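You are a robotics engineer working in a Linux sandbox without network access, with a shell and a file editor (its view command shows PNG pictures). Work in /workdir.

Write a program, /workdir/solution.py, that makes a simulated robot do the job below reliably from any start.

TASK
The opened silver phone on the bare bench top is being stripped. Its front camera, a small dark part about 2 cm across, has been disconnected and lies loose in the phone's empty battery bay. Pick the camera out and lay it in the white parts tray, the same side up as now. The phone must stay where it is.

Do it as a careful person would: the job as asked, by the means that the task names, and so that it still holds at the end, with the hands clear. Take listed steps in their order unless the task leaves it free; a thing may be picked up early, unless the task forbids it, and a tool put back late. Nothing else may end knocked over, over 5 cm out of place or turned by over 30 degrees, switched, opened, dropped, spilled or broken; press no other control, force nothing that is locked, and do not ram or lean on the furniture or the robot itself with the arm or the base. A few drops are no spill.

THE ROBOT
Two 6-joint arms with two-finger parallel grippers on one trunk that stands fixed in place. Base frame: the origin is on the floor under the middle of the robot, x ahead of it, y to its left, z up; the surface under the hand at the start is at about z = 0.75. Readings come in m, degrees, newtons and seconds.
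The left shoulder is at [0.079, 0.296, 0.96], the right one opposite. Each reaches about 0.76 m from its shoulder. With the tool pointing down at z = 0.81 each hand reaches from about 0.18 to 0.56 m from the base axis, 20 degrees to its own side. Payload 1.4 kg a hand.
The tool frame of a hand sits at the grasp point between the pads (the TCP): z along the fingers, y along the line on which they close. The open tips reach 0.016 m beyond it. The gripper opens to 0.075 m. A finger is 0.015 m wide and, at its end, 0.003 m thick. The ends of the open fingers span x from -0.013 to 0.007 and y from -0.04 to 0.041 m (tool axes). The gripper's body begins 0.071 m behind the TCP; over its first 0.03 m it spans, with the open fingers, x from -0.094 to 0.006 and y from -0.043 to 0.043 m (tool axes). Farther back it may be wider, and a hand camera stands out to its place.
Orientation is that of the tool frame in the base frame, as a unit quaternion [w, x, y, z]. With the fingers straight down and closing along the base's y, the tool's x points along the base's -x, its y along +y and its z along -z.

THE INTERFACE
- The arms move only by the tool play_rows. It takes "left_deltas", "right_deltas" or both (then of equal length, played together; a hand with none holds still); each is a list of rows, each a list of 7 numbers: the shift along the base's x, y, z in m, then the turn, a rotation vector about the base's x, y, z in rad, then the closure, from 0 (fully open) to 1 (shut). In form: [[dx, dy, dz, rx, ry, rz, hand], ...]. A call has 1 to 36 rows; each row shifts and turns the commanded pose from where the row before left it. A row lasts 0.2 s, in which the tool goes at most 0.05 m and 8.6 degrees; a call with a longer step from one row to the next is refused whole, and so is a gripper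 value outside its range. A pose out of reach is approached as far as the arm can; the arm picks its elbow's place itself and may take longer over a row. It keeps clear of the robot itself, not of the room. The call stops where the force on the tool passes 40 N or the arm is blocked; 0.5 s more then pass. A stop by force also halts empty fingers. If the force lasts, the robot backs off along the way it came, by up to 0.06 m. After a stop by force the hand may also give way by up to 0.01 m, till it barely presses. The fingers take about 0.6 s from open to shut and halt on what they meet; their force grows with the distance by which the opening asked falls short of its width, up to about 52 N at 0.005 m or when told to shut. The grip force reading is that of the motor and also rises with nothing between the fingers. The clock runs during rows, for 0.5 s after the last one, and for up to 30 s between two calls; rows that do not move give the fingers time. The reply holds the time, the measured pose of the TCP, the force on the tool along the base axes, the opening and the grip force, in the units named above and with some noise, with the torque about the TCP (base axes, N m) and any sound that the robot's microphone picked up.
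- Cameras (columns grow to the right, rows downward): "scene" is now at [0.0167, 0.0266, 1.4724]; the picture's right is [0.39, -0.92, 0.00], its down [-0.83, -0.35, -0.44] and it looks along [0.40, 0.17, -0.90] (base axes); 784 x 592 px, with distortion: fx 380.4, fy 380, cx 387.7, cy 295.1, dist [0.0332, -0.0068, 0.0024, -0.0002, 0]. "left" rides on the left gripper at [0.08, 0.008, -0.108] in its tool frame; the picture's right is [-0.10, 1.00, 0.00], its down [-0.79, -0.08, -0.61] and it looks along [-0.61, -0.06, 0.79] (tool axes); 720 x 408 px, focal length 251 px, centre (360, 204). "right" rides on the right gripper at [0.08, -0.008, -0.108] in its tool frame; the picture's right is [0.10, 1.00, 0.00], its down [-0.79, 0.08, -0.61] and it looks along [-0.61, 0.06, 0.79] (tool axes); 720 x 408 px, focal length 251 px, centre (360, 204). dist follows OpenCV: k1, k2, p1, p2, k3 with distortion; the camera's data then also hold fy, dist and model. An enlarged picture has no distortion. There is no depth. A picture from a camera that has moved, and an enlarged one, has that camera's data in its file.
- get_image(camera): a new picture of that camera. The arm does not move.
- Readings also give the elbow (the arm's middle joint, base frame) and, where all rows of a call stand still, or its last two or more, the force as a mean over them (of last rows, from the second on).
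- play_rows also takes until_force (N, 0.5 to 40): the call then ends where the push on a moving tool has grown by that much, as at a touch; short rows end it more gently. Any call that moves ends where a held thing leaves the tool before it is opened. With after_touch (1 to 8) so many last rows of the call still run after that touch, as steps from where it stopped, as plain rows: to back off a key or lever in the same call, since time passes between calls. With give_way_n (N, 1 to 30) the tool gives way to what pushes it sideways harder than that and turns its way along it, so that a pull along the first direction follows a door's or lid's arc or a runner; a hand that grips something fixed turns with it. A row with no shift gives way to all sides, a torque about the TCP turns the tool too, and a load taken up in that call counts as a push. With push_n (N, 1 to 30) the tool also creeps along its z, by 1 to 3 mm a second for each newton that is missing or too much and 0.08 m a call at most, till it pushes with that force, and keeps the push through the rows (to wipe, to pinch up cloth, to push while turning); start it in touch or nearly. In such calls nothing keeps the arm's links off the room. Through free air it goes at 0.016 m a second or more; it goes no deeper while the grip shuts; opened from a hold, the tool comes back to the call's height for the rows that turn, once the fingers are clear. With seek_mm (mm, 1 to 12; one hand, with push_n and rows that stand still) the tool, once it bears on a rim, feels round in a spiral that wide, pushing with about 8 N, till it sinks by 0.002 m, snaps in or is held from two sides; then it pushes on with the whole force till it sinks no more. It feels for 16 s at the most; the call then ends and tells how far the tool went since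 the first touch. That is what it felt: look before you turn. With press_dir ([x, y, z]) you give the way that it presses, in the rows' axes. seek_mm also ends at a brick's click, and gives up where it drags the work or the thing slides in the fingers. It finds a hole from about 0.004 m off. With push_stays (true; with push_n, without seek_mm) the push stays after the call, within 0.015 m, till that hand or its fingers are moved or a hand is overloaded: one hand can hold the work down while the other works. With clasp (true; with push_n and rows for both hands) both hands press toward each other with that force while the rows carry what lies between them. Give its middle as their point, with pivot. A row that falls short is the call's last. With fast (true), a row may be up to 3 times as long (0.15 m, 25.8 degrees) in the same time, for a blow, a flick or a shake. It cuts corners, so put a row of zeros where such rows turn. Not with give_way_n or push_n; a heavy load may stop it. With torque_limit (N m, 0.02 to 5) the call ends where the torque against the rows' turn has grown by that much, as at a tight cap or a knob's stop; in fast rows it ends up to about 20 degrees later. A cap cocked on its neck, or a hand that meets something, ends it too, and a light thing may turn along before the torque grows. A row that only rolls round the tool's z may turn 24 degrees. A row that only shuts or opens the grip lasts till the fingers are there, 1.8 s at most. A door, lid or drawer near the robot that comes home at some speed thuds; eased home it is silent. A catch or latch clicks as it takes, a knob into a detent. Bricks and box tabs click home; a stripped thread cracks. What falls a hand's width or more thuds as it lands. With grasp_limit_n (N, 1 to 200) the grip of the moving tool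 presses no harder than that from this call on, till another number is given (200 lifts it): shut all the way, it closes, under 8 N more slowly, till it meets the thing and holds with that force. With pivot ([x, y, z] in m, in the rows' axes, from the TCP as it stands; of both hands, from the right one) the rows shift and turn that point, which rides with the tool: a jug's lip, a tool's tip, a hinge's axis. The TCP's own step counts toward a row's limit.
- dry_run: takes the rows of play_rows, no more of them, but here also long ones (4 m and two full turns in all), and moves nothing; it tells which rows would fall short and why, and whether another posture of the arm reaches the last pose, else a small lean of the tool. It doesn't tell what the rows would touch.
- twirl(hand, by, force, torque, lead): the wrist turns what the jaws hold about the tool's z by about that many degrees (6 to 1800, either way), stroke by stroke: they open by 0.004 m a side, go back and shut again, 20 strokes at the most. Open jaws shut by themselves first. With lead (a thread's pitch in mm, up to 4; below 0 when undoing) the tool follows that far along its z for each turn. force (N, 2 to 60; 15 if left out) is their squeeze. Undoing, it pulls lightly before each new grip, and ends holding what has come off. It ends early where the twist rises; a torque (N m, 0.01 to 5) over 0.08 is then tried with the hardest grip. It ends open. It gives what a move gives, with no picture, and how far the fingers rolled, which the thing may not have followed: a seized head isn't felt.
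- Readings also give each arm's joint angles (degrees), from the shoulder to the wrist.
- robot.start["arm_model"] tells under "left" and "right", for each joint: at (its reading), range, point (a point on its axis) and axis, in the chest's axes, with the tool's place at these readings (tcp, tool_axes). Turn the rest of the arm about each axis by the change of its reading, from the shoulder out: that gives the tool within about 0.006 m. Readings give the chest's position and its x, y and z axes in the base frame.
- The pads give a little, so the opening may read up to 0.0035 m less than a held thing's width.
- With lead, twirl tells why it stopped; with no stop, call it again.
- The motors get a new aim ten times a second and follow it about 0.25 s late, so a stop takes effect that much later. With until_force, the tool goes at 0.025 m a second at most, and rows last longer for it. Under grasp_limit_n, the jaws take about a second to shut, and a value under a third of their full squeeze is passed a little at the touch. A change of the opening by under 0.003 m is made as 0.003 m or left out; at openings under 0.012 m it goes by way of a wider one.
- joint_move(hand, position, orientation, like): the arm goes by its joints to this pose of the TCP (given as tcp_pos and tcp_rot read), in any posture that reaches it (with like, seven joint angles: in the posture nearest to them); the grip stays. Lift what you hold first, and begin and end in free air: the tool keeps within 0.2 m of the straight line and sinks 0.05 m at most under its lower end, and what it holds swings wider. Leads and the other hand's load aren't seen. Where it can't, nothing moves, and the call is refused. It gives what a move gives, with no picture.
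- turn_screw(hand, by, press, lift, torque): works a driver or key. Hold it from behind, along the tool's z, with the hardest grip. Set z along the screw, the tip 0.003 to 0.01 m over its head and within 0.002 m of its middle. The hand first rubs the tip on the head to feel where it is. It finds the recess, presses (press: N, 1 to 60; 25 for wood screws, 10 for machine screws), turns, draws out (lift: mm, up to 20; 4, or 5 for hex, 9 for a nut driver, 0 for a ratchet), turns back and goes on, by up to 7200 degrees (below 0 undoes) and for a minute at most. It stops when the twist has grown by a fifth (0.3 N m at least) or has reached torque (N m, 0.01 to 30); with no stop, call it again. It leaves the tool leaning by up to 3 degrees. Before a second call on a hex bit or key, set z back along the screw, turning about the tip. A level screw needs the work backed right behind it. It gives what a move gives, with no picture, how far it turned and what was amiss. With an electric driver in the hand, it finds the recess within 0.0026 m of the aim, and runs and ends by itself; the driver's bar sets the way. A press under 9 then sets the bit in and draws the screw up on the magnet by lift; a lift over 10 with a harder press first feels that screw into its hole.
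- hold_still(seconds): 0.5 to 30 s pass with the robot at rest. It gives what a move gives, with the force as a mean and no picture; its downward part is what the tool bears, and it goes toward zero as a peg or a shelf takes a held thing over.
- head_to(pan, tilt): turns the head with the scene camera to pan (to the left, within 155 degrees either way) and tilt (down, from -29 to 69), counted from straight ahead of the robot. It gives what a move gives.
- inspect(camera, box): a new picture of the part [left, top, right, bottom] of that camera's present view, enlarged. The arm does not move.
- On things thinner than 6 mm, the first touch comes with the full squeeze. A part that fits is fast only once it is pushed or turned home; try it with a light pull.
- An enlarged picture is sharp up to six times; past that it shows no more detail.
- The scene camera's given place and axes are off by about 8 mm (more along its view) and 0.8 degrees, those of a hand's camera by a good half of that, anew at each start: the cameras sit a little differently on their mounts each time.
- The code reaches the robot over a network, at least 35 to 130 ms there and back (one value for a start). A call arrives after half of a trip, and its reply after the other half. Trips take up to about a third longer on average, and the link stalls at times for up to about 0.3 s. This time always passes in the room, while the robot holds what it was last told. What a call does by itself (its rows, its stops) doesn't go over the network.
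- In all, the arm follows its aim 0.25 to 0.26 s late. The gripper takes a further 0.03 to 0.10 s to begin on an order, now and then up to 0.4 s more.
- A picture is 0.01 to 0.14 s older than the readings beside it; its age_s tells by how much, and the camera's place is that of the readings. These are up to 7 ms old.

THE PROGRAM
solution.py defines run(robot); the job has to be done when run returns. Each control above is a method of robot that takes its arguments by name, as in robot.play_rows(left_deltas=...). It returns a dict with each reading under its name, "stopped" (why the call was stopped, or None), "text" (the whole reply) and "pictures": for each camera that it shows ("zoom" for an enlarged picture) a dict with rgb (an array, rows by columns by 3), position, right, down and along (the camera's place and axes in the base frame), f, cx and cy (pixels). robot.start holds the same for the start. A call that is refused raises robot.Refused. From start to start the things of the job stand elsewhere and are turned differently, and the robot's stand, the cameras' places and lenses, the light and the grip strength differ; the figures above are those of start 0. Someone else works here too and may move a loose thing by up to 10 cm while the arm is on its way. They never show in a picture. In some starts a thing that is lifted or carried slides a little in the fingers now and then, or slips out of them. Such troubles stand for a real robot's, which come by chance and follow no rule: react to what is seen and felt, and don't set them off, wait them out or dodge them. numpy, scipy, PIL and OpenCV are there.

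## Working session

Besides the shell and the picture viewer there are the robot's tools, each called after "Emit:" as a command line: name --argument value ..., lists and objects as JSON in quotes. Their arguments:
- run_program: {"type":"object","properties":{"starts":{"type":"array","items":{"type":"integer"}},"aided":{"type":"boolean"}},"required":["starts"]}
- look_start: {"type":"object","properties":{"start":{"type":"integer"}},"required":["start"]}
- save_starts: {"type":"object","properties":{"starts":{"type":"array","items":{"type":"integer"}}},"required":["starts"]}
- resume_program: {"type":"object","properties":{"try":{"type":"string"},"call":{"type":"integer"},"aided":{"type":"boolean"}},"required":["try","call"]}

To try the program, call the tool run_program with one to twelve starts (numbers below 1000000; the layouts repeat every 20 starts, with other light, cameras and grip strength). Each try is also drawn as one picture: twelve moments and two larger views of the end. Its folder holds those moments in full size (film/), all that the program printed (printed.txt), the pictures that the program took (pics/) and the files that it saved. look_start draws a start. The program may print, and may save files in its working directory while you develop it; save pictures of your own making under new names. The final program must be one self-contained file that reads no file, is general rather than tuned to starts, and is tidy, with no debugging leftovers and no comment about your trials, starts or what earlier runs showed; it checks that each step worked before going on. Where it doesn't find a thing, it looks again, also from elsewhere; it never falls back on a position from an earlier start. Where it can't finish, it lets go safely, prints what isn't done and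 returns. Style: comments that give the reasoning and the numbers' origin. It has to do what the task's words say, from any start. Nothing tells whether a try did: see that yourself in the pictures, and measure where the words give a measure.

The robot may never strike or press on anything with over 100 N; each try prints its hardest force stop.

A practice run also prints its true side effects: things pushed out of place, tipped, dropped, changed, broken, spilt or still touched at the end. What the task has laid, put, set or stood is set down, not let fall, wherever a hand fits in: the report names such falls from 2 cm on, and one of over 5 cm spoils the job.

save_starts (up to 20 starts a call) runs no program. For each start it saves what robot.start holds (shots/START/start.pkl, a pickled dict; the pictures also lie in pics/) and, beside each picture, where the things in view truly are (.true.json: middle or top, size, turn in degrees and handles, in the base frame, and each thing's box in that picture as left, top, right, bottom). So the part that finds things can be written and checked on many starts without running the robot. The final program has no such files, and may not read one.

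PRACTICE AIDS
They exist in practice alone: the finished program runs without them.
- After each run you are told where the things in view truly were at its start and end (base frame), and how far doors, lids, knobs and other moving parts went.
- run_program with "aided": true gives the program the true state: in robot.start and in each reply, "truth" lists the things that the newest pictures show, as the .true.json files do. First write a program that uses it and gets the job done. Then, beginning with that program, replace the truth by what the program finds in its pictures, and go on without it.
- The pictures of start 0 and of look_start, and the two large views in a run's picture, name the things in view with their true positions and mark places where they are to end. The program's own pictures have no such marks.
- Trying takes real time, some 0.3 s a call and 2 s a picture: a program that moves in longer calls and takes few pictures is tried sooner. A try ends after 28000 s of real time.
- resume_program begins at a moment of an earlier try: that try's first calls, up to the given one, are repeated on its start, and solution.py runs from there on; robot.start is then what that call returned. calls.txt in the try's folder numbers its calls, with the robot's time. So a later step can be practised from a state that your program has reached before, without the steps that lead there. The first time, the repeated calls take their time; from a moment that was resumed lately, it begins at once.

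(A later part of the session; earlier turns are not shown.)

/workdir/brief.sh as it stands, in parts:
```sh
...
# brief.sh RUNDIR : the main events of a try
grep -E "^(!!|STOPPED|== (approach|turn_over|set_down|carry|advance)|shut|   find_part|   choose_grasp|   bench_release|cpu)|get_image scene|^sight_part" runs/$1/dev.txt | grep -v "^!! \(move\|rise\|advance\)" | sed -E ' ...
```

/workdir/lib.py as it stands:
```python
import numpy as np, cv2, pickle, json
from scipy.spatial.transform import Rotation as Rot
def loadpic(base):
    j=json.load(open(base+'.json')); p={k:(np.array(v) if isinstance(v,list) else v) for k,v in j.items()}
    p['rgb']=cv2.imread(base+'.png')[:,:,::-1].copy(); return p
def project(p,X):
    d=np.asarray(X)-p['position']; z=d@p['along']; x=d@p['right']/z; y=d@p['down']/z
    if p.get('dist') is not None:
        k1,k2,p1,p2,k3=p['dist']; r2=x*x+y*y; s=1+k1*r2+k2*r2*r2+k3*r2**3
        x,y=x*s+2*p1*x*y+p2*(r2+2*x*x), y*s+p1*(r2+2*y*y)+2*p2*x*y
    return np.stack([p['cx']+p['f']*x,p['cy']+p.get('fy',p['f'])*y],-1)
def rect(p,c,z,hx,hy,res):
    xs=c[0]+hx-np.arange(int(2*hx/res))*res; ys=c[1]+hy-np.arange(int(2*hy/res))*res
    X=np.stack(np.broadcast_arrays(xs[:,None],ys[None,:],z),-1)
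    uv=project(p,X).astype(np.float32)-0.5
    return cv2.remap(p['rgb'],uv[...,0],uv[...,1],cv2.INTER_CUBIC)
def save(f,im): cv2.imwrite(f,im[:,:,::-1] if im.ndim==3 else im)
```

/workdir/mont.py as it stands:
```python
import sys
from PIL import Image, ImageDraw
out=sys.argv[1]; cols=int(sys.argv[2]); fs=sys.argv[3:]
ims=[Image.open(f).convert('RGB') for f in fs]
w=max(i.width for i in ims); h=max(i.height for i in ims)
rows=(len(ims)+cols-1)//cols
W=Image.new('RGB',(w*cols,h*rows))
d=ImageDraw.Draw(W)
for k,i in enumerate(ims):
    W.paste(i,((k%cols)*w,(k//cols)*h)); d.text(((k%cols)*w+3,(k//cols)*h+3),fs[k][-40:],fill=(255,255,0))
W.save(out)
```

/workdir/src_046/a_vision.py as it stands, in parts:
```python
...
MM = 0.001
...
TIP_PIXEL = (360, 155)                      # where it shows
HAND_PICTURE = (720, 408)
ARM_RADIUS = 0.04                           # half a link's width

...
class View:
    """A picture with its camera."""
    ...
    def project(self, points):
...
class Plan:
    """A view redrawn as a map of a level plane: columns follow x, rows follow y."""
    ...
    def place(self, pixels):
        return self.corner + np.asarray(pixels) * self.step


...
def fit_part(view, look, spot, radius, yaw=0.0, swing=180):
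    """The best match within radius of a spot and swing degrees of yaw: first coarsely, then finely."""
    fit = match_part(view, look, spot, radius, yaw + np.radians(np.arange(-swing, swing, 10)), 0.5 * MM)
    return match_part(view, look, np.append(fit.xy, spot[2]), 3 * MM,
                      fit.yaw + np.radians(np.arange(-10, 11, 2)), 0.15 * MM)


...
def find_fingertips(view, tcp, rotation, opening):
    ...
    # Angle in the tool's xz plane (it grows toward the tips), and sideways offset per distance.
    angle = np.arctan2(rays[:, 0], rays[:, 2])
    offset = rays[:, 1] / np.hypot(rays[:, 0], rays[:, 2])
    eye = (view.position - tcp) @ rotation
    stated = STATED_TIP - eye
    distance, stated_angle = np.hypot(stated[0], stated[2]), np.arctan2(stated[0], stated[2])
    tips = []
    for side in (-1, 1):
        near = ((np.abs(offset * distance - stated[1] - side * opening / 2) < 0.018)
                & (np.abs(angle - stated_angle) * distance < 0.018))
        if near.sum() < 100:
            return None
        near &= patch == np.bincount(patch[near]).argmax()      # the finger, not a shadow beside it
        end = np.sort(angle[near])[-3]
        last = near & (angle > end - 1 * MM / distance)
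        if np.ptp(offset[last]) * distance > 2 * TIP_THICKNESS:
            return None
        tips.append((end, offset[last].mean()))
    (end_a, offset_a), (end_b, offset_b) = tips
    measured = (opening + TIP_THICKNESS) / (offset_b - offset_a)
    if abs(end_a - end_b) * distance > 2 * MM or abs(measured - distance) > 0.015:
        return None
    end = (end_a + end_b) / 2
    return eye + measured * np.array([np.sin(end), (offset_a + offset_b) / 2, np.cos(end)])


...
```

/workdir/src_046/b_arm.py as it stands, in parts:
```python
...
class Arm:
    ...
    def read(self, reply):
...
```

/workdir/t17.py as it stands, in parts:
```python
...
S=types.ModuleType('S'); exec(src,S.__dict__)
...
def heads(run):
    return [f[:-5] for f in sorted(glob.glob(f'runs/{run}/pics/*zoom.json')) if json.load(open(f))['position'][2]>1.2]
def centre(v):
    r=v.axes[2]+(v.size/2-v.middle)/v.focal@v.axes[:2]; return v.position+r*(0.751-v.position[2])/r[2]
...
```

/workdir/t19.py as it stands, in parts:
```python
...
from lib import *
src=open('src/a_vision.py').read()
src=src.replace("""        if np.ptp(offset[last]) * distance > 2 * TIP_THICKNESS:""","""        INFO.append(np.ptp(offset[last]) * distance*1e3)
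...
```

```bash
cd /workdir && python3 t19.py > /tmp/before.txt && python3 - <<'E'
p='src/a_vision.py'; s=open(p).read()
s=s.replace("""        near = ((np.abs(offset * distance - stated[1] - side * opening / 2) < 0.018)
                & (np.abs(angle - stated_angle) * distance < 0.018))
        if near.sum() < 100:
            return None
        near &= patch == np.bincount(patch[near]).argmax()      # the finger, not a shadow beside it
        end = np.sort(angle[near])[-3]
""","""        near = ((np.abs(offset * distance - stated[1] - side * opening / 2) < MOUNT_ERROR)
                & (np.abs(angle - stated_angle) * distance < MOUNT_ERROR))
        if near.sum() < 100:
            return None
        near &= patch == max(np.unique(patch[near]), key=np.bincount(patch).take)     # the finger is the biggest
        end = np.percentile(angle[near], 99.95)
""")
s=s.replace("abs(measured - distance) > 0.015:","abs(measured - distance) > MOUNT_ERROR:")
s=s.replace("""HAND_PICTURE = (720, 408)
""","""MOUNT_ERROR = 25 * MM                       # four times the camera's usual error along its view
HAND_PICTURE = (720, 408)
""")
open(p,'w').write(s)
E
python3 t19.py > /tmp/after.txt; python3 - <<'E'
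import re,numpy as np
b=open('/tmp/before.txt').read().splitlines(); a=open('/tmp/after.txt').read().splitlines()
print(len(a),len(b)); m=0
for x,y in zip(b,a):
    if 'None' in x or 'None' in y: print(x[:130]);print('  ',y[:130]); continue
    d=np.abs(np.array(eval(x.split(' ',1)[1])[1])-eval(y.split(' ',1)[1])[1]).max(); m=max(m,d)
    if d>0.3: print(x,y)
print(m)
E
```

```text
66 66
016_start40 ('l', [0.4, 2.3, 17.4], [3.1, 3.1, 0.5, 4.6])
   016_start40 ('l', None, [4.6, 3.1, 28.6, 60.8])
018_start66 ('l', [-1.3, 1.1, 20.1], [3.1, 2.9, 0.1, 7.9])
   018_start66 ('l', None, [2.6, 2.9, 25.3, 71.8])
020_start42 ('l', None, [3.4, 3.3, 17.0, -15.0]) ('l', [9.0, 3.7, 15.1], [3.5, 3.3, 0.5, -1.8])
   020_start42 ('l', None, [4.2, 3.3, 23.9, -23.3]) ('l', None, [10.9])
023_start41 ('l', None, [3.6, 8.9]) ('l', [8.8, 1.2, 9.5], [3.6, 3.1, -0.1, -6.6])
   023_start41 ('l', None, [3.6, 8.9]) ('l', [8.8, 1.2, 9.5], [3.6, 3.1, -0.1, -6.5])
025_start41 ('l', None, [3.6, 8.7]) ('l', [8.9, 1.2, 9.5], [3.3, 3.1, -0.0, -6.6])
   025_start41 ('l', None, [3.6, 8.9]) ('l', [8.9, 1.1, 9.5], [3.3, 3.1, -0.0, -6.6])
029_start41 ('l', None, [3.6, 9.1]) ('l', [9.0, 1.1, 9.3], [3.3, 3.1, 0.0, -6.7])
   029_start41 ('l', None, [3.6, 9.1]) ('l', [8.9, 1.1, 9.4], [3.3, 3.1, 0.0, -6.7])
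030_start41 ('l', None, [3.6, 8.9]) ('l', [9.0, 1.1, 9.4], [2.9, 3.1, 0.2, -6.7])
   030_start41 ('l', None, [3.6, 9.1]) ('l', [9.0, 1.1, 9.4], [3.1, 3.1, 0.2, -6.7])
031_start41 ('l', None, [3.4, 6.0]) ('l', [9.9, 0.7, 8.0], [4.0, 3.1, 0.3, -8.3])
   031_start41 ('l', None, [3.6, 8.0]) ('l', [9.9, 0.7, 8.0], [4.0, 3.1, 0.3, -8.3])
033_start44 ('l', None, [3.6, 17.1]) ('l', None, [2.6, 3.5, 12.2, 22.0])
   033_start44 ('l', [13.8, 4.7, 5.1], [3.8, 3.5, 0.5, -12.8])
036_start31 ('l', None, [3.5, 3.1, 9.6, -17.6]) ('l', None, [23.5])
   036_start31 ('l', None, [4.0, 3.3, 11.8, -26.7]) ('l', None, [19.7])
037_start104 ('l', [11.3, -0.2, 8.2], [3.8, 3.6, 0.6, -8.9])
   037_start104 ('l', None, [11.0])
037_start105 ('l', [8.6, 1.6, 14.2], [3.1, 3.1, -0.4, -2.3])
   037_start105 ('l', None, [10.4])
037_start106 ('l', [1.3, 0.2, 19.5], [3.1, 3.1, 0.4, 6.0])
   037_start106 ('l', None, [5.0, 3.1, 28.2, 68.5])
037_start108 ('l', [0.5, -1.7, 16.2], [3.4, 3.1, 0.5, 3.6])
   037_start108 ('l', None, [1.3, 3.1, 22.0, 82.3])
038_start110 ('r', [7.4, -5.8, 8.9], [3.6, 3.6, -0.5, -6.2])
   038_start110 ('r', None, [3.6, 6.9])
038_start111 ('l', [3.7, -1.3, 18.8], [3.3, 2.9, -0.5, 4.1])
   038_start111 ('l', None, [5.4, 2.9, 26.3, 71.8])
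038_start118 ('l', [10.0, 1.1, 10.0], [3.6, 3.3, 0.0, -6.7])
   038_start118 ('l', None, [1.3, 3.3, 25.4, 61.0])
038_start119 ('l', [1.7, 1.5, 13.1], [3.1, 2.9, 0.1, 0.3])
   038_start119 ('l', None, [2.6, 2.9, 23.5, 64.0])
041_start25 ('l', [8.9, -0.6, 16.0], [3.3, 3.1, 0.0, -1.0])
   041_start25 ('l', None, [6.4])
044_start25 ('l', [8.9, -0.6, 16.0], [3.3, 3.1, 0.0, -1.0])
   044_start25 ('l', None, [7.0])
046_start25 ('l', [9.0, -0.6, 15.9], [3.6, 2.9, 0.0, -1.1])
   046_start25 ('l', None, [0.9, 3.3, -25.3, 73.7])
0.20000000000000284
```

```bash
cd /workdir && grep -n "DROP" runs/047_start21/dev.txt | head -3; awk '/=== DROP 0/{exit} {print}' runs/047_start21/dev.txt | sed -n '16,200p' | sed -E 's/ s tray.*//' | cut -c1-150
```

```text
80:=========== DROP 0
open_to tip [259.3, 311.3, 929.1] open 74.9 grip 0.0
   move l tip [322.3, 99.9, 902.2] lead [-0.8, 1.9, 2.2] open 74.9 Fz 0.3 Fxy 1.1 t 14.7
  #8 inspect left camera [426.0, 99.0, 753.0] -90 t0  phone [430.0, 90.0, 753.0] -90 t0
   find_fingertips [9.9, -2.0, 11.7]
== measure_fingertips None
open_to tip [319.1, 98.1, 906.2] open 17.1 grip 0.0
   move l tip [424.8, 108.2, 799.8] lead [-3.3, 1.2, 4.9] open 17.1 Fz 0.6 Fxy 3.9 t 18.3
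  #11 inspect left camera [426.0, 99.0, 753.0] -90 t0  phone [430.0, 90.0, 753.0] -90 t0
   locate_camera (R[1.3, -0.4, -1.6], [346.4, 126.2, 910.2])
   fit_part 0 Found([427.4, 99.6] 0 0.84)
   fit_part 1 Found([427.4, 99.6] 0 0.80)
sight_part tip-spot [-2.6, 8.7, 47.2] yaw 0 offset [-4.0, -9.7, 1.6]
   move l tip [429.1, 100.5, 780.1] lead [1.7, 0.9, 5.5] open 17.1 Fz 2.2 Fxy 0.8 t 19.9
  #13 inspect left camera [426.0, 99.0, 753.0] -90 t0  phone [430.0, 90.0, 753.0] -90 t0
   locate_camera (R[1.5, -0.4, -1.4], [349.8, 119.9, 889.5])
   fit_part 0 Found([426.7, 98.1] 0 0.82)
   fit_part 1 Found([426.6, 98.2] 2 0.78)
sight_part tip-spot [2.3, 2.4, 27.4] yaw 0 offset [-4.5, -11.0, 1.7]
== approach (Grasp(left 0 6 g0), [426.7, 98.1, 752.7])
   move l tip [428.4, 100.7, 777.7] lead [1.9, 2.4, 5.1] open 17.1 Fz 0.8 Fxy 1.4 t 21.3
   move l tip [428.8, 99.0, 776.6] lead [2.9, 1.9, 6.0] open 17.1 Fz 1.7 Fxy 0.0 t 22.1
   move l tip [428.8, 98.7, 774.8] lead [3.7, 2.1, 6.2] open 17.1 Fz 2.2 Fxy 0.4 t 22.9
   move l tip [428.9, 98.7, 771.7] lead [4.5, 2.4, 5.1] open 17.1 Fz 2.3 Fxy 1.4 t 23.7
   move l tip [427.6, 97.5, 770.2] lead [4.0, 1.5, 5.6] open 17.1 Fz 2.1 Fxy 0.3 t 24.5
   move l tip [427.5, 97.3, 768.1] lead [4.1, 1.0, 5.5] open 17.1 Fz 0.7 Fxy 0.3 t 25.2
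   move l tip [425.7, 97.8, 765.5] lead [2.4, 1.1, 4.9] open 17.1 Fz 2.9 Fxy 3.9 t 26.1
   move l tip [425.0, 98.0, 762.6] lead [0.9, 1.2, 4.0] open 17.1 Fz 1.3 Fxy 2.5 t 26.8
  #22 inspect left camera [426.0, 99.0, 753.0] -90 t0  phone [430.0, 90.0, 753.0] -90 t0
   locate_camera (R[2.5, -0.7, -0.8], [347.0, 115.2, 871.8])
   fit_part 0 Found([425.4, 96.6] 0 0.78)
   fit_part 1 Found([425.4, 96.6] 0 0.72)
sight_part tip-spot [-0.5, 1.5, 9.0] yaw 0 offset [-5.8, -12.4, 2.6]
   move l tip [425.4, 97.3, 761.2] lead [0.8, 1.2, 4.6] open 17.1 Fz 0.7 Fxy 2.2 t 28.2
   move l tip [425.4, 97.3, 759.2] lead [0.5, 1.6, 4.6] open 17.1 Fz 0.2 Fxy 2.3 t 29.0
   move l tip [425.5, 97.2, 757.2] lead [0.3, 1.9, 4.6] open 17.1 Fz 0.7 Fxy 3.3 t 29.8
   move l tip [425.8, 97.0, 755.6] lead [0.4, 2.0, 5.0] open 17.1 Fz 1.6 Fxy 6.5 t 30.6
   move l tip [425.8, 97.0, 755.4] lead [0.3, 2.2, 6.8] open 17.1 Fz 3.3 Fxy 3.3 t 31.4
   move l tip [425.9, 96.9, 755.3] lead [0.3, 2.3, 8.7] open 17.1 Fz 3.2 Fxy 4.4 t 32.2
   move l tip [425.8, 96.8, 754.7] lead [0.2, 2.4, 10.1] open 17.1 Fz 5.7 Fxy 6.3 t 33.0
   move l tip [425.8, 96.7, 754.8] lead [0.1, 2.4, 12.2] open 17.1 Fz 4.2 Fxy 5.6 t 33.8
   move l tip [425.9, 96.7, 754.6] lead [0.1, 2.5, 14.0] open 17.1 Fz 5.8 Fxy 4.4 t 34.5
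   move l tip [426.0, 96.8, 755.2] lead [0.2, 2.6, 8.6] open 17.1 Fz 4.0 Fxy 3.0 t 35.3
touch_down tip [426.0, 96.8, 755.2] open 17.1 grip 0.6
  #33 inspect left camera [426.0, 99.0, 753.0] -90 t0  phone [430.0, 90.0, 753.0] -90 t0
   fit_part 0 Found([424.1, 96.3] 0 0.76)
   fit_part 1 Found([424.1, 96.3] 0 0.74)
sight_part tip-spot [1.9, 0.5, 0.0] yaw 0 offset [-5.8, -12.4, 2.6]
== straddle 0.7552
shut tip [426.2, 96.5, 755.1] open 0.0 grip 5.4
open_to tip [426.3, 96.5, 755.6] open 17.1 grip 0.2
!! pick Setback('the fingers did not close on the part')
   move l tip [426.2, 96.3, 755.7] lead [-0.1, -0.2, 0.1] open 17.1 Fz 0.3 Fxy 1.0 t 40.0
   move l tip [425.8, 98.1, 756.2] lead [-0.6, 1.6, -3.3] open 17.1 Fz -0.7 Fxy 4.6 t 40.9
   move l tip [422.4, 98.6, 757.7] lead [-4.3, 2.9, -5.9] open 17.1 Fz -2.1 Fxy 2.2 t 41.7
   move l tip [423.2, 97.2, 760.0] lead [-5.5, 2.6, -5.6] open 17.1 Fz -1.9 Fxy 0.8 t 42.5
   move l tip [426.5, 96.3, 762.8] lead [-3.8, 2.0, -4.8] open 17.1 Fz -1.9 Fxy 0.3 t 43.3
   move l tip [425.6, 96.3, 763.6] lead [-4.5, 1.9, -6.0] open 17.1 Fz -2.2 Fxy 2.4 t 44.0
   move l tip [425.5, 97.0, 764.6] lead [-5.0, 2.6, -7.0] open 17.1 Fz -2.0 Fxy 0.5 t 44.8
   move l tip [425.3, 96.2, 766.8] lead [-5.6, 2.0, -6.8] open 17.1 Fz -4.2 Fxy 1.0 t 45.6
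   move l tip [426.8, 96.0, 791.5] lead [-4.1, 1.8, -6.0] open 17.1 Fz -1.6 Fxy 1.0 t 46.8
rise tip [426.8, 96.0, 791.5] open 17.1 grip 0.1
   move l tip [263.8, 311.1, 929.4] lead [3.8, 1.1, -0.6] open 17.1 Fz 0.0 Fxy 3.2 t 50.6
== clear_hands None
  #46 get_image scene camera [413.0, 88.0, 755.0] 64 t16  phone [430.0, 90.0, 753.0] -90 t0
```

```bash
cd /workdir && cp src_046/a_vision.py src/a_vision.py && python3 - <<'E'
p='src/a_vision.py'; s=open(p).read()
s=s.replace("abs(measured - distance) > 0.015:","abs(measured - distance) > 0.03:     # 5 times its usual error")
open(p,'w').write(s)
E
ls runs/047_start21/pics | grep png | head -14 | tr '\n' ' '; python3 t16.py 03 2>/dev/null | tail -40 | cut -c1-140; cat t16.py
```

```text
000_left.png 000_right.png 000_scene.png 005_scene.png 006_zoom.png 010_zoom.png 014_zoom.png 016_zoom.png 026_zoom.png 039_zoom.png 054_scene.png 056_scene.png 057_zoom.png 058_zoom.png 036_start30 look 0 t 0 g 0 tilt 6 floor 0 [0.0, 2.3, 0.0] open 9.7
036_start30 look 0 t 1 g 0 tilt 6 floor 3 [1.7, -0.7, 0.0] open 9.4
036_start30 look 0 t 0 g 0 tilt 6 floor 1 [1.7, 2.0, 0.0] open 9.4
036_start30 look 0 t 0 g 0 tilt 6 floor 3 [1.6, 0.5, 0.8] open 9.4
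036_start30 look 0 t 0 g -105 tilt 6 floor 0 [4.0, 0.6, 0.0] open 16.2
036_start30 look 0 t 0 g 0 tilt 6 floor 3 [2.0, -0.1, 0.0] open 9.7
036_start31 look 0 t 0 g 0 tilt 6 floor 1 [0.4, 0.8, 0.0] open 9.5
036_start31 look 0 t 0 g 0 tilt 18 floor 0 [1.8, -1.8, 0.0] open 9.1
036_start31 look 0 t 0 g 0 tilt 6 floor 3 [2.4, -0.5, 0.0] open 9.5
036_start32 look 0 t 0 g 0 tilt 6 floor 1 [1.7, 0.5, 0.0] open 9.7
036_start32 look 1 t 0 g 30 tilt 6 floor 0 [2.9, -0.5, 1.0] open 0.0
036_start32 look 1 t 0 g 165 tilt 6 floor 0 [4.5, -2.1, 0.0] open 0.0
036_start32 look 1 t 0 g 0 tilt 6 floor 0 [1.2, -0.8, 0.0] open 9.4
036_start32 look 0 t 1 g 0 tilt 6 floor 3 [1.0, -2.1, 0.0] open 9.7
036_start33 look 0 t 0 g 0 tilt 6 floor 1 [2.9, 0.3, 0.0] open 9.7
036_start33 look 1 t 21 g 75 tilt 6 floor 1 [3.0, 0.8, 0.0] open 0.0
036_start33 look 1 t 0 g 0 tilt 6 floor 5 [3.0, 0.8, 0.0] open 9.6
036_start33 look 0 t 0 g 0 tilt 6 floor 3 [1.3, -1.4, 0.0] open 9.7
036_start33 look 0 t 0 g -90 tilt 21 floor 3 [3.8, -0.8, 0.0] open 16.3
036_start33 look 0 t 0 g -90 tilt 6 floor 3 [2.6, -2.1, 0.0] open 8.5
037_start10 look 0 t None g 0 tilt 6 floor 1 [2.5, -0.1, 0.0] open 9.2
037_start10 look 0 t None g 0 tilt 6 floor 1 [1.7, 1.4, 0.0] open 10.7
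037_start10 look 0 t None g 0 tilt 6 floor 1 [2.1, -0.6, 0.0] open 9.5
037_start10 look 0 t None g 0 tilt 12 floor 1 [2.6, -0.8, 1.3] open 9.5
037_start10 look 0 t None g 0 tilt 6 floor 1 [1.4, 0.1, 0.0] open 9.6
037_start10 look 0 t None g 0 tilt 6 floor 1 [2.1, 0.2, 0.9] open 9.4
037_start10 look 0 t None g 0 tilt 12 floor 1 [2.5, -0.2, 0.0] open 9.3
037_start10 look 0 t None g 0 tilt 6 floor 1 [3.6, -0.7, 0.0] open 9.6
037_start10 look 0 t None g 0 tilt 6 floor 1 [0.5, 0.4, 0.0] open 9.5
037_start10 look 0 t None g 0 tilt 6 floor 1 [0.8, 0.6, 0.0] open 9.5
038_start11 look 0 t None g 0 tilt 6 floor 1 [1.7, 0.4, 0.0] open 9.4
038_start11 look 0 t None g 0 tilt 6 floor 1 [1.7, -0.8, 0.0] open 9.6
038_start11 look 0 t None g 0 tilt 6 floor 1 [2.1, 0.2, 0.0] open 9.6
038_start11 look 0 t None g 0 tilt 6 floor 1 [2.0, 1.0, 0.0] open 9.7
038_start11 look 0 t None g 0 tilt 6 floor 1 [1.7, 0.9, 0.0] open 9.6
038_start11 look 0 t None g 0 tilt 6 floor 1 [0.8, -0.1, 0.0] open 9.5
038_start11 look 0 t None g 0 tilt 6 floor 1 [0.4, 0.4, 0.0] open 9.5
038_start11 look 0 t None g 0 tilt 9 floor 1 [1.1, 0.1, 0.0] open 9.5
038_start11 look 0 t None g 0 tilt 6 floor 1 [3.3, -0.2, 0.0] open 9.5
038_start11 look 0 t None g 0 tilt 6 floor 1 [2.5, 0.4, 0.0] open 9.2
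import glob,re,sys
for f in sorted(glob.glob('runs/%s*/dev.txt'%sys.argv[1])):
    look=None;g=None;kind=None;last=None;truth=None;z=None
    for l in open(f):
        m=re.search(r'find_part Part\(.* (-?\d+) (\d)\)',l)
        if m: look=int(m[2])
        m=re.search(r'choose_grasp Grasp\((\w+) (-?\d+) (\d+) g(-?\d+)\)',l)
        if m: g=m.groups(); last=None
        m=re.search(r'choose_grasp room (\S+) floor (\d) (\w+)',l)
        if m: kind=m.groups()
        m=re.search(r'camera \[.*?\] -?\d+ t(\d+)',l)
        if m: truth=m[1]
        m=re.search(r'sight_part tip-spot (\[.*?\])',l)
        if m: last=m[1]
        m=re.search(r'^shut tip .* open (\S+)',l)
        if m and g and kind:
            print(f[5:16],'look',look,'t',truth,'g',g[3],'tilt',g[2],'floor',kind[1],last,'open',m[1])
            g=None
```

```bash
cd /workdir && python3 mont.py pics/m.png 2 runs/047_start21/pics/026_zoom.png runs/047_start21/pics/039_zoom.png runs/047_start21/pics/057_zoom.png runs/047_start21/pics/058_zoom.png; sed -n 30,40p runs/047_start21/calls.txt; cat runs/047_start21/printed.txt
```

```text
30 33.8 s play_rows
31 34.5 s play_rows
32 35.3 s play_rows
33 35.4 s inspect
34 37.4 s play_rows
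35 39.0 s play_rows
36 40.0 s play_rows
37 40.9 s play_rows
38 41.7 s play_rows
39 42.5 s play_rows
40 43.3 s play_rows
(setup: the fingers did not close on the part)
0 [-17, -2] z5 t16 y154 -> ['phone, tray or part is', 'phone, tray or part is', 'phone, tray or part is', 'phone, tray or part is', 'phone, tray or part is', 'phone, tray or part is', 'phone, tray or part is', 'phone, tray or part is', 'phone, tray or part is', 'phone, tray or part is'] FAIL t16 151 ph 0.0
```

View /workdir/pics/m.png

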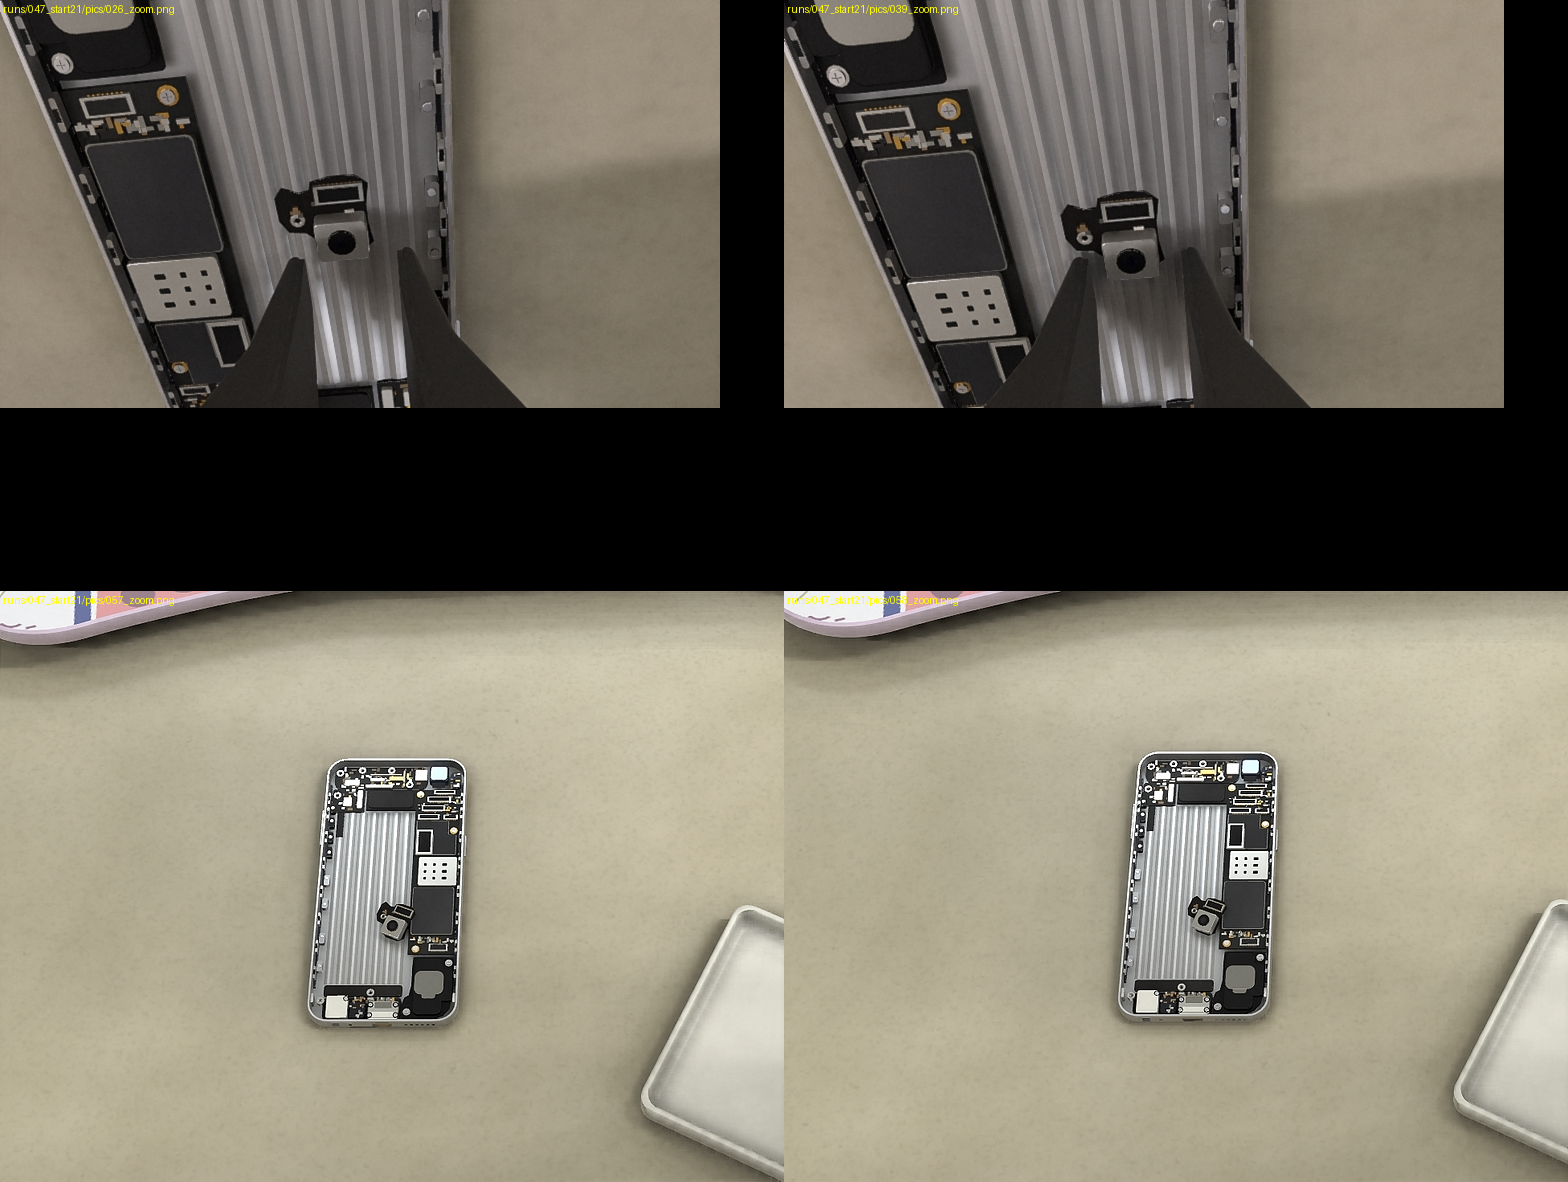

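```bash
cd /workdir && cat > t20.py <<'E'
import re,sys
from t17 import *
def truths(run):
    """(picture base, truth xyz, yaw, tilt) of the head zooms of an aided run"""
    T=[]
    for l in open(f'runs/{run}/dev.txt'):
        m=re.search(r'inspect scene camera \[(.*?)\] (-?\d+) t(\d+)',l)
        if 'inspect scene' in l: T.append((np.array(eval(m[1]))*1e-3,int(m[2]),int(m[3])) if m else None)
    H=heads(run)
    return list(zip(H,T)) if len(H)==len(T) else None
if __name__=="__main__":
    crops=[];seen=set();cases=[]
    for run in sorted(glob.glob('runs/0[2-4]*')):
        run=run[5:]
        try: L=truths(run)
        except Exception as e: continue
        if not L: continue
        for f,t in L:
            if t is None or not 8<t[2]<172: continue
            key=(run,tuple(np.round(t[0]*200)),t[2])
            v=S.View(loadpic(f)); px=v.project(t[0])
            if key in seen or not (60<px[0]<720 and 60<px[1]<530): continue
            seen.add(key); cases.append((run,f,t))
            fits=[S.fit_part(v,l,np.append(t[0][:2],0.751),0.025) for l in S.LOOKS]
            print(len(crops),run,f[-8:],np.round(t[0]*1e3),t[1]+90,'t',t[2],['%s %.0f %.2f'%(np.round((x.xy-t[0][:2])*1e3).astype(int).tolist(),np.degrees(x.yaw),x.score) for x in fits])
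            crops.append(S.Plan(v,t[0][:2],0.753,0.032,0.25*MM).rgb[::-1])
    import pickle; pickle.dump(cases,open('/tmp/lean.pkl','wb'))
    while len(crops)%6: crops.append(crops[0]*0)
    save('pics/m.png',np.vstack([np.hstack(crops[i:i+6]) for i in range(0,len(crops),6)]))
E
python3 t20.py | cut -c1-170
```

```text
0 036_start30 059_zoom [402.  35. 756.] 6 t 18 ['[-2, -7] 20 0.63', '[-2, -7] 14 0.75', '[11, -20] -170 0.27']
1 036_start30 107_zoom [398.  29. 756.] 24 t 15 ['[-3, -7] 32 0.61', '[-3, -7] 32 0.78', '[20, -21] 94 0.26']
2 036_start32 062_zoom [467.  96. 755.] 270 t 24 ['[9, -5] -104 0.56', '[9, -5] -106 0.69', '[13, 23] 96 0.27']
3 036_start33 059_zoom [432.  78. 756.] 0 t 21 ['[18, -16] -78 0.45', '[4, 9] 86 0.53', '[15, -11] 0 0.27']
4 041_start30 064_zoom [411.  35. 756.] -20 t 16 ['[0, -8] -12 0.71', '[0, -8] -12 0.80', '[8, -24] 94 0.28']
5 041_start33 195_zoom [436.  85. 755.] -33 t 13 ['[13, -23] -78 0.46', '[21, -10] -72 0.52', '[8, -11] 96 0.23']
6 042_start25 313_zoom [413.  19. 787.] -57 t 14 ['[-3, -2] -96 0.39', '[0, -2] -80 0.53', '[16, 12] 10 0.17']
7 043_start25 740_zoom [421. 224. 759.] -59 t 69 ['[20, -3] -98 0.43', '[20, -3] 122 0.58', '[3, -1] 120 0.10']
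8 047_start21 057_zoom [413.  88. 755.] 154 t 16 ['[-2, 6] 150 0.53', '[-2, 6] 156 0.60', '[13, -15] 2 0.28']
9 047_start22 062_zoom [463.  56. 759.] -10 t 11 ['[2, 16] -4 0.58', '[2, 16] -6 0.80', '[3, 4] 86 0.15']
10 047_start22 203_zoom [477.  84. 755.] -1 t 13 ['[-1, 16] 4 0.74', '[-1, 16] 4 0.80', '[-7, -1] 90 0.23']
11 047_start35 060_zoom [476. 110. 759.] 16 t 9 ['[-6, 9] 20 0.63', '[-6, 9] 20 0.80', '[15, 10] -100 0.19']
12 047_start35 172_zoom [470. 100. 756.] 35 t 22 ['[-8, 8] 24 0.57', '[-7, 8] 20 0.62', '[-16, 21] 6 0.27']
```

View /workdir/pics/m.png

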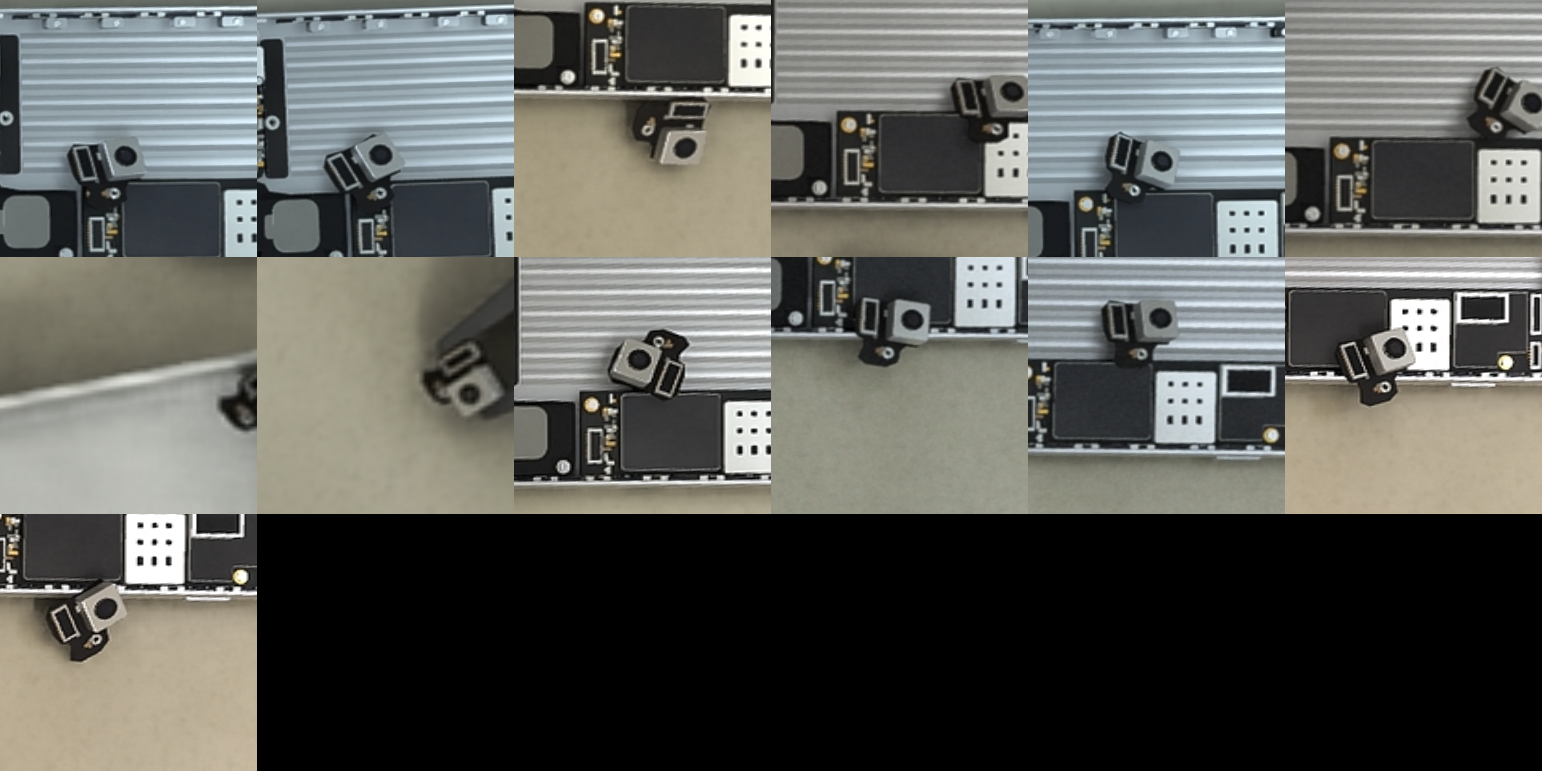

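```bash
cd /workdir && cat > t21.py <<'E'
from t20 import *
from multiprocessing import Pool
def lens_map(plan,r0=2.5,r1=4.0,floor=0.05):
    sh=np.log(plan.rgb.mean(-1,dtype=np.float32)+15); sh-=sh.mean()
    n=int(0.01/plan.step)|1; yy,xx=np.indices((n,n))-n//2; r=np.hypot(xx,yy)*plan.step/MM
    mask=(r<r1).astype(np.float32); drawn=np.clip((r-r0)/0.6+0.5,0,1).astype(np.float32)
    drawn=mask*(drawn-np.average(drawn,weights=mask)); mask/=mask.sum()
    spread=cv2.filter2D(sh**2,-1,mask)-cv2.filter2D(sh,-1,mask)**2
    return cv2.filter2D(sh,-1,drawn)/np.sqrt(np.maximum(spread,floor)*np.count_nonzero(mask)*np.sum(drawn**2))*plan.seen
def job(a):
    run,f,t=a
    v=S.View(loadpic(f)); px=v.project(t[0])
    if not (60<px[0]<720 and 60<px[1]<530) or t[0][2]>0.765: return None
    plan=S.Plan(v,centre(v)[:2],0.755,0.12,0.4*MM); m=lens_map(plan)
    pl=plan.place(np.stack(np.indices(m.shape)[::-1],-1))
    near=np.linalg.norm(pl-t[0][:2],axis=-1)<0.034
    if not near.any(): return None
    i=np.unravel_index(np.argmax(m*near),m.shape); pos=m[i]
    far=np.linalg.norm(pl-pl[i],axis=-1)>0.003
    j=np.unravel_index(np.argmax(m*far),m.shape)
    return run,f[-8:],t[2],round(float(pos),2),round(float(m[j]),2),np.round((pl[j]-pl[i])*1e3).tolist()
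if __name__=="__main__":
    A=[];seen=set()
    for run in sorted(glob.glob('runs/0[1-4]*')):
        run=run[5:]
        try: L=truths(run)
        except Exception as e: continue
        for f,t in L or []:
            if t is None: continue
            key=(run.split('_')[1],tuple(np.round(t[0]*200)),t[2])
            if key not in seen: seen.add(key); A.append((run,f,t))
    R=[r for r in Pool(8).map(job,A) if r]
    up=[r for r in R if r[2]<90]; dn=[r for r in R if r[2]>=90]
    print(len(up),len(dn))
    print('lowest true'); [print(r) for r in sorted(up,key=lambda r:r[3])[:12]]
    print('highest false'); [print(r) for r in sorted(up,key=lambda r:-r[4])[:6]]
    print('down'); [print(r) for r in sorted(dn,key=lambda r:-max(r[3:5]))[:5]]
    print([r[2:4] for r in up if r[2]>8])
E
nproc; time python3 t21.py
```

```text
2
68 19
lowest true
('041_start25', '113_zoom', 0, 0.01, 0.96, [100.0, 128.0])
('041_start25', '925_zoom', 0, 0.01, 0.7, [136.0, 146.0])
('046_start25', '829_zoom', 0, 0.41, 0.71, [160.0, 132.0])
('033_start44', '359_zoom', 0, 0.52, 0.64, [114.0, -88.0])
('041_start23', '507_zoom', 0, 0.65, 0.68, [127.0, 147.0])
('041_start23', '413_zoom', 0, 0.66, 0.67, [130.0, 147.0])
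('041_start25', '068_zoom', 0, 0.67, 0.7, [87.0, 6.0])
('044_start33', '369_zoom', 0, 0.76, 0.7, [47.0, 134.0])
('044_start33', '285_zoom', 0, 0.78, 0.71, [46.0, 136.0])
('041_start23', '006_zoom', 0, 0.86, 0.67, [21.0, -27.0])
('047_start35', '172_zoom', 22, 0.91, 0.64, [-48.0, 61.0])
('047_start21', '057_zoom', 16, 0.92, 0.64, [53.0, 33.0])
highest false
('041_start25', '113_zoom', 0, 0.01, 0.96, [100.0, 128.0])
('041_start33', '420_zoom', 0, 0.97, 0.72, [33.0, 136.0])
('036_start33', '059_zoom', 21, 0.94, 0.71, [26.0, 36.0])
('036_start33', '365_zoom', 0, 0.96, 0.71, [36.0, 93.0])
('041_start25', '060_zoom', 0, 0.97, 0.71, [66.0, -4.0])
('041_start25', '209_zoom', 3, 0.96, 0.71, [146.0, 106.0])
down
('041_start25', '313_zoom', 180, 0.66, 0.97, [7.0, -90.0])
('046_start25', '638_zoom', 180, 0.08, 0.71, [142.0, -103.0])
('032_start42', '067_zoom', 180, 0.57, 0.7, [84.0, 4.0])
('032_start42', '208_zoom', 180, 0.51, 0.7, [38.0, -38.0])
('032_start42', '377_zoom', 180, 0.67, 0.7, [109.0, -8.0])
[(18, 0.95), (15, 0.96), (24, 0.94), (21, 0.94), (16, 0.93), (13, 0.95), (69, 0.96), (16, 0.92), (11, 0.97), (13, 0.96), (9, 0.93), (22, 0.91)]
real	0m5.856s
user	0m9.763s
sys	0m1.125s
```

```bash
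cd /workdir && cat > t22.py <<'E'
from t20 import *
crops=[]
for run,n in [('041_start25','113'),('041_start25','925'),('046_start25','829'),('033_start44','359'),('041_start23','507'),('041_start23','413'),('041_start25','068'),('044_start33','369'),('044_start33','285'),('041_start23','006'),('041_start25','313'),('047_start35','172')]:
    f,t=[x for x in truths(run) if x[0].endswith(n+'_zoom')][0]
    v=S.View(loadpic(f)); print(run,n,np.round((t[0]-centre(v))*1e3),t[1:])
    crops.append(S.Plan(v,t[0][:2],0.753,0.032,0.25*MM).rgb[::-1])
save('pics/m.png',np.vstack([np.hstack(crops[i:i+6]) for i in range(0,len(crops),6)]))
E
python3 t22.py
```

```text
041_start25 113 [ -95. -119.    5.] (-40, 0)
041_start25 925 [-117. -111.    5.] (-135, 0)
046_start25 829 [-116. -117.    5.] (-132, 0)
033_start44 359 [-79. 113.   1.] (-148, 0)
041_start23 507 [ -73. -125.    5.] (-114, 0)
041_start23 413 [ -76. -127.    5.] (-113, 0)
041_start25 068 [-35.  24.   2.] (-71, 0)
044_start33 369 [ -10. -115.    5.] (115, 0)
044_start33 285 [  -9. -129.    5.] (119, 0)
041_start23 006 [-7. 13.  2.] (-90, 0)
041_start25 313 [-45.  23.   2.] (152, 180)
047_start35 172 [ -0. -43.   5.] (-55, 22)
```

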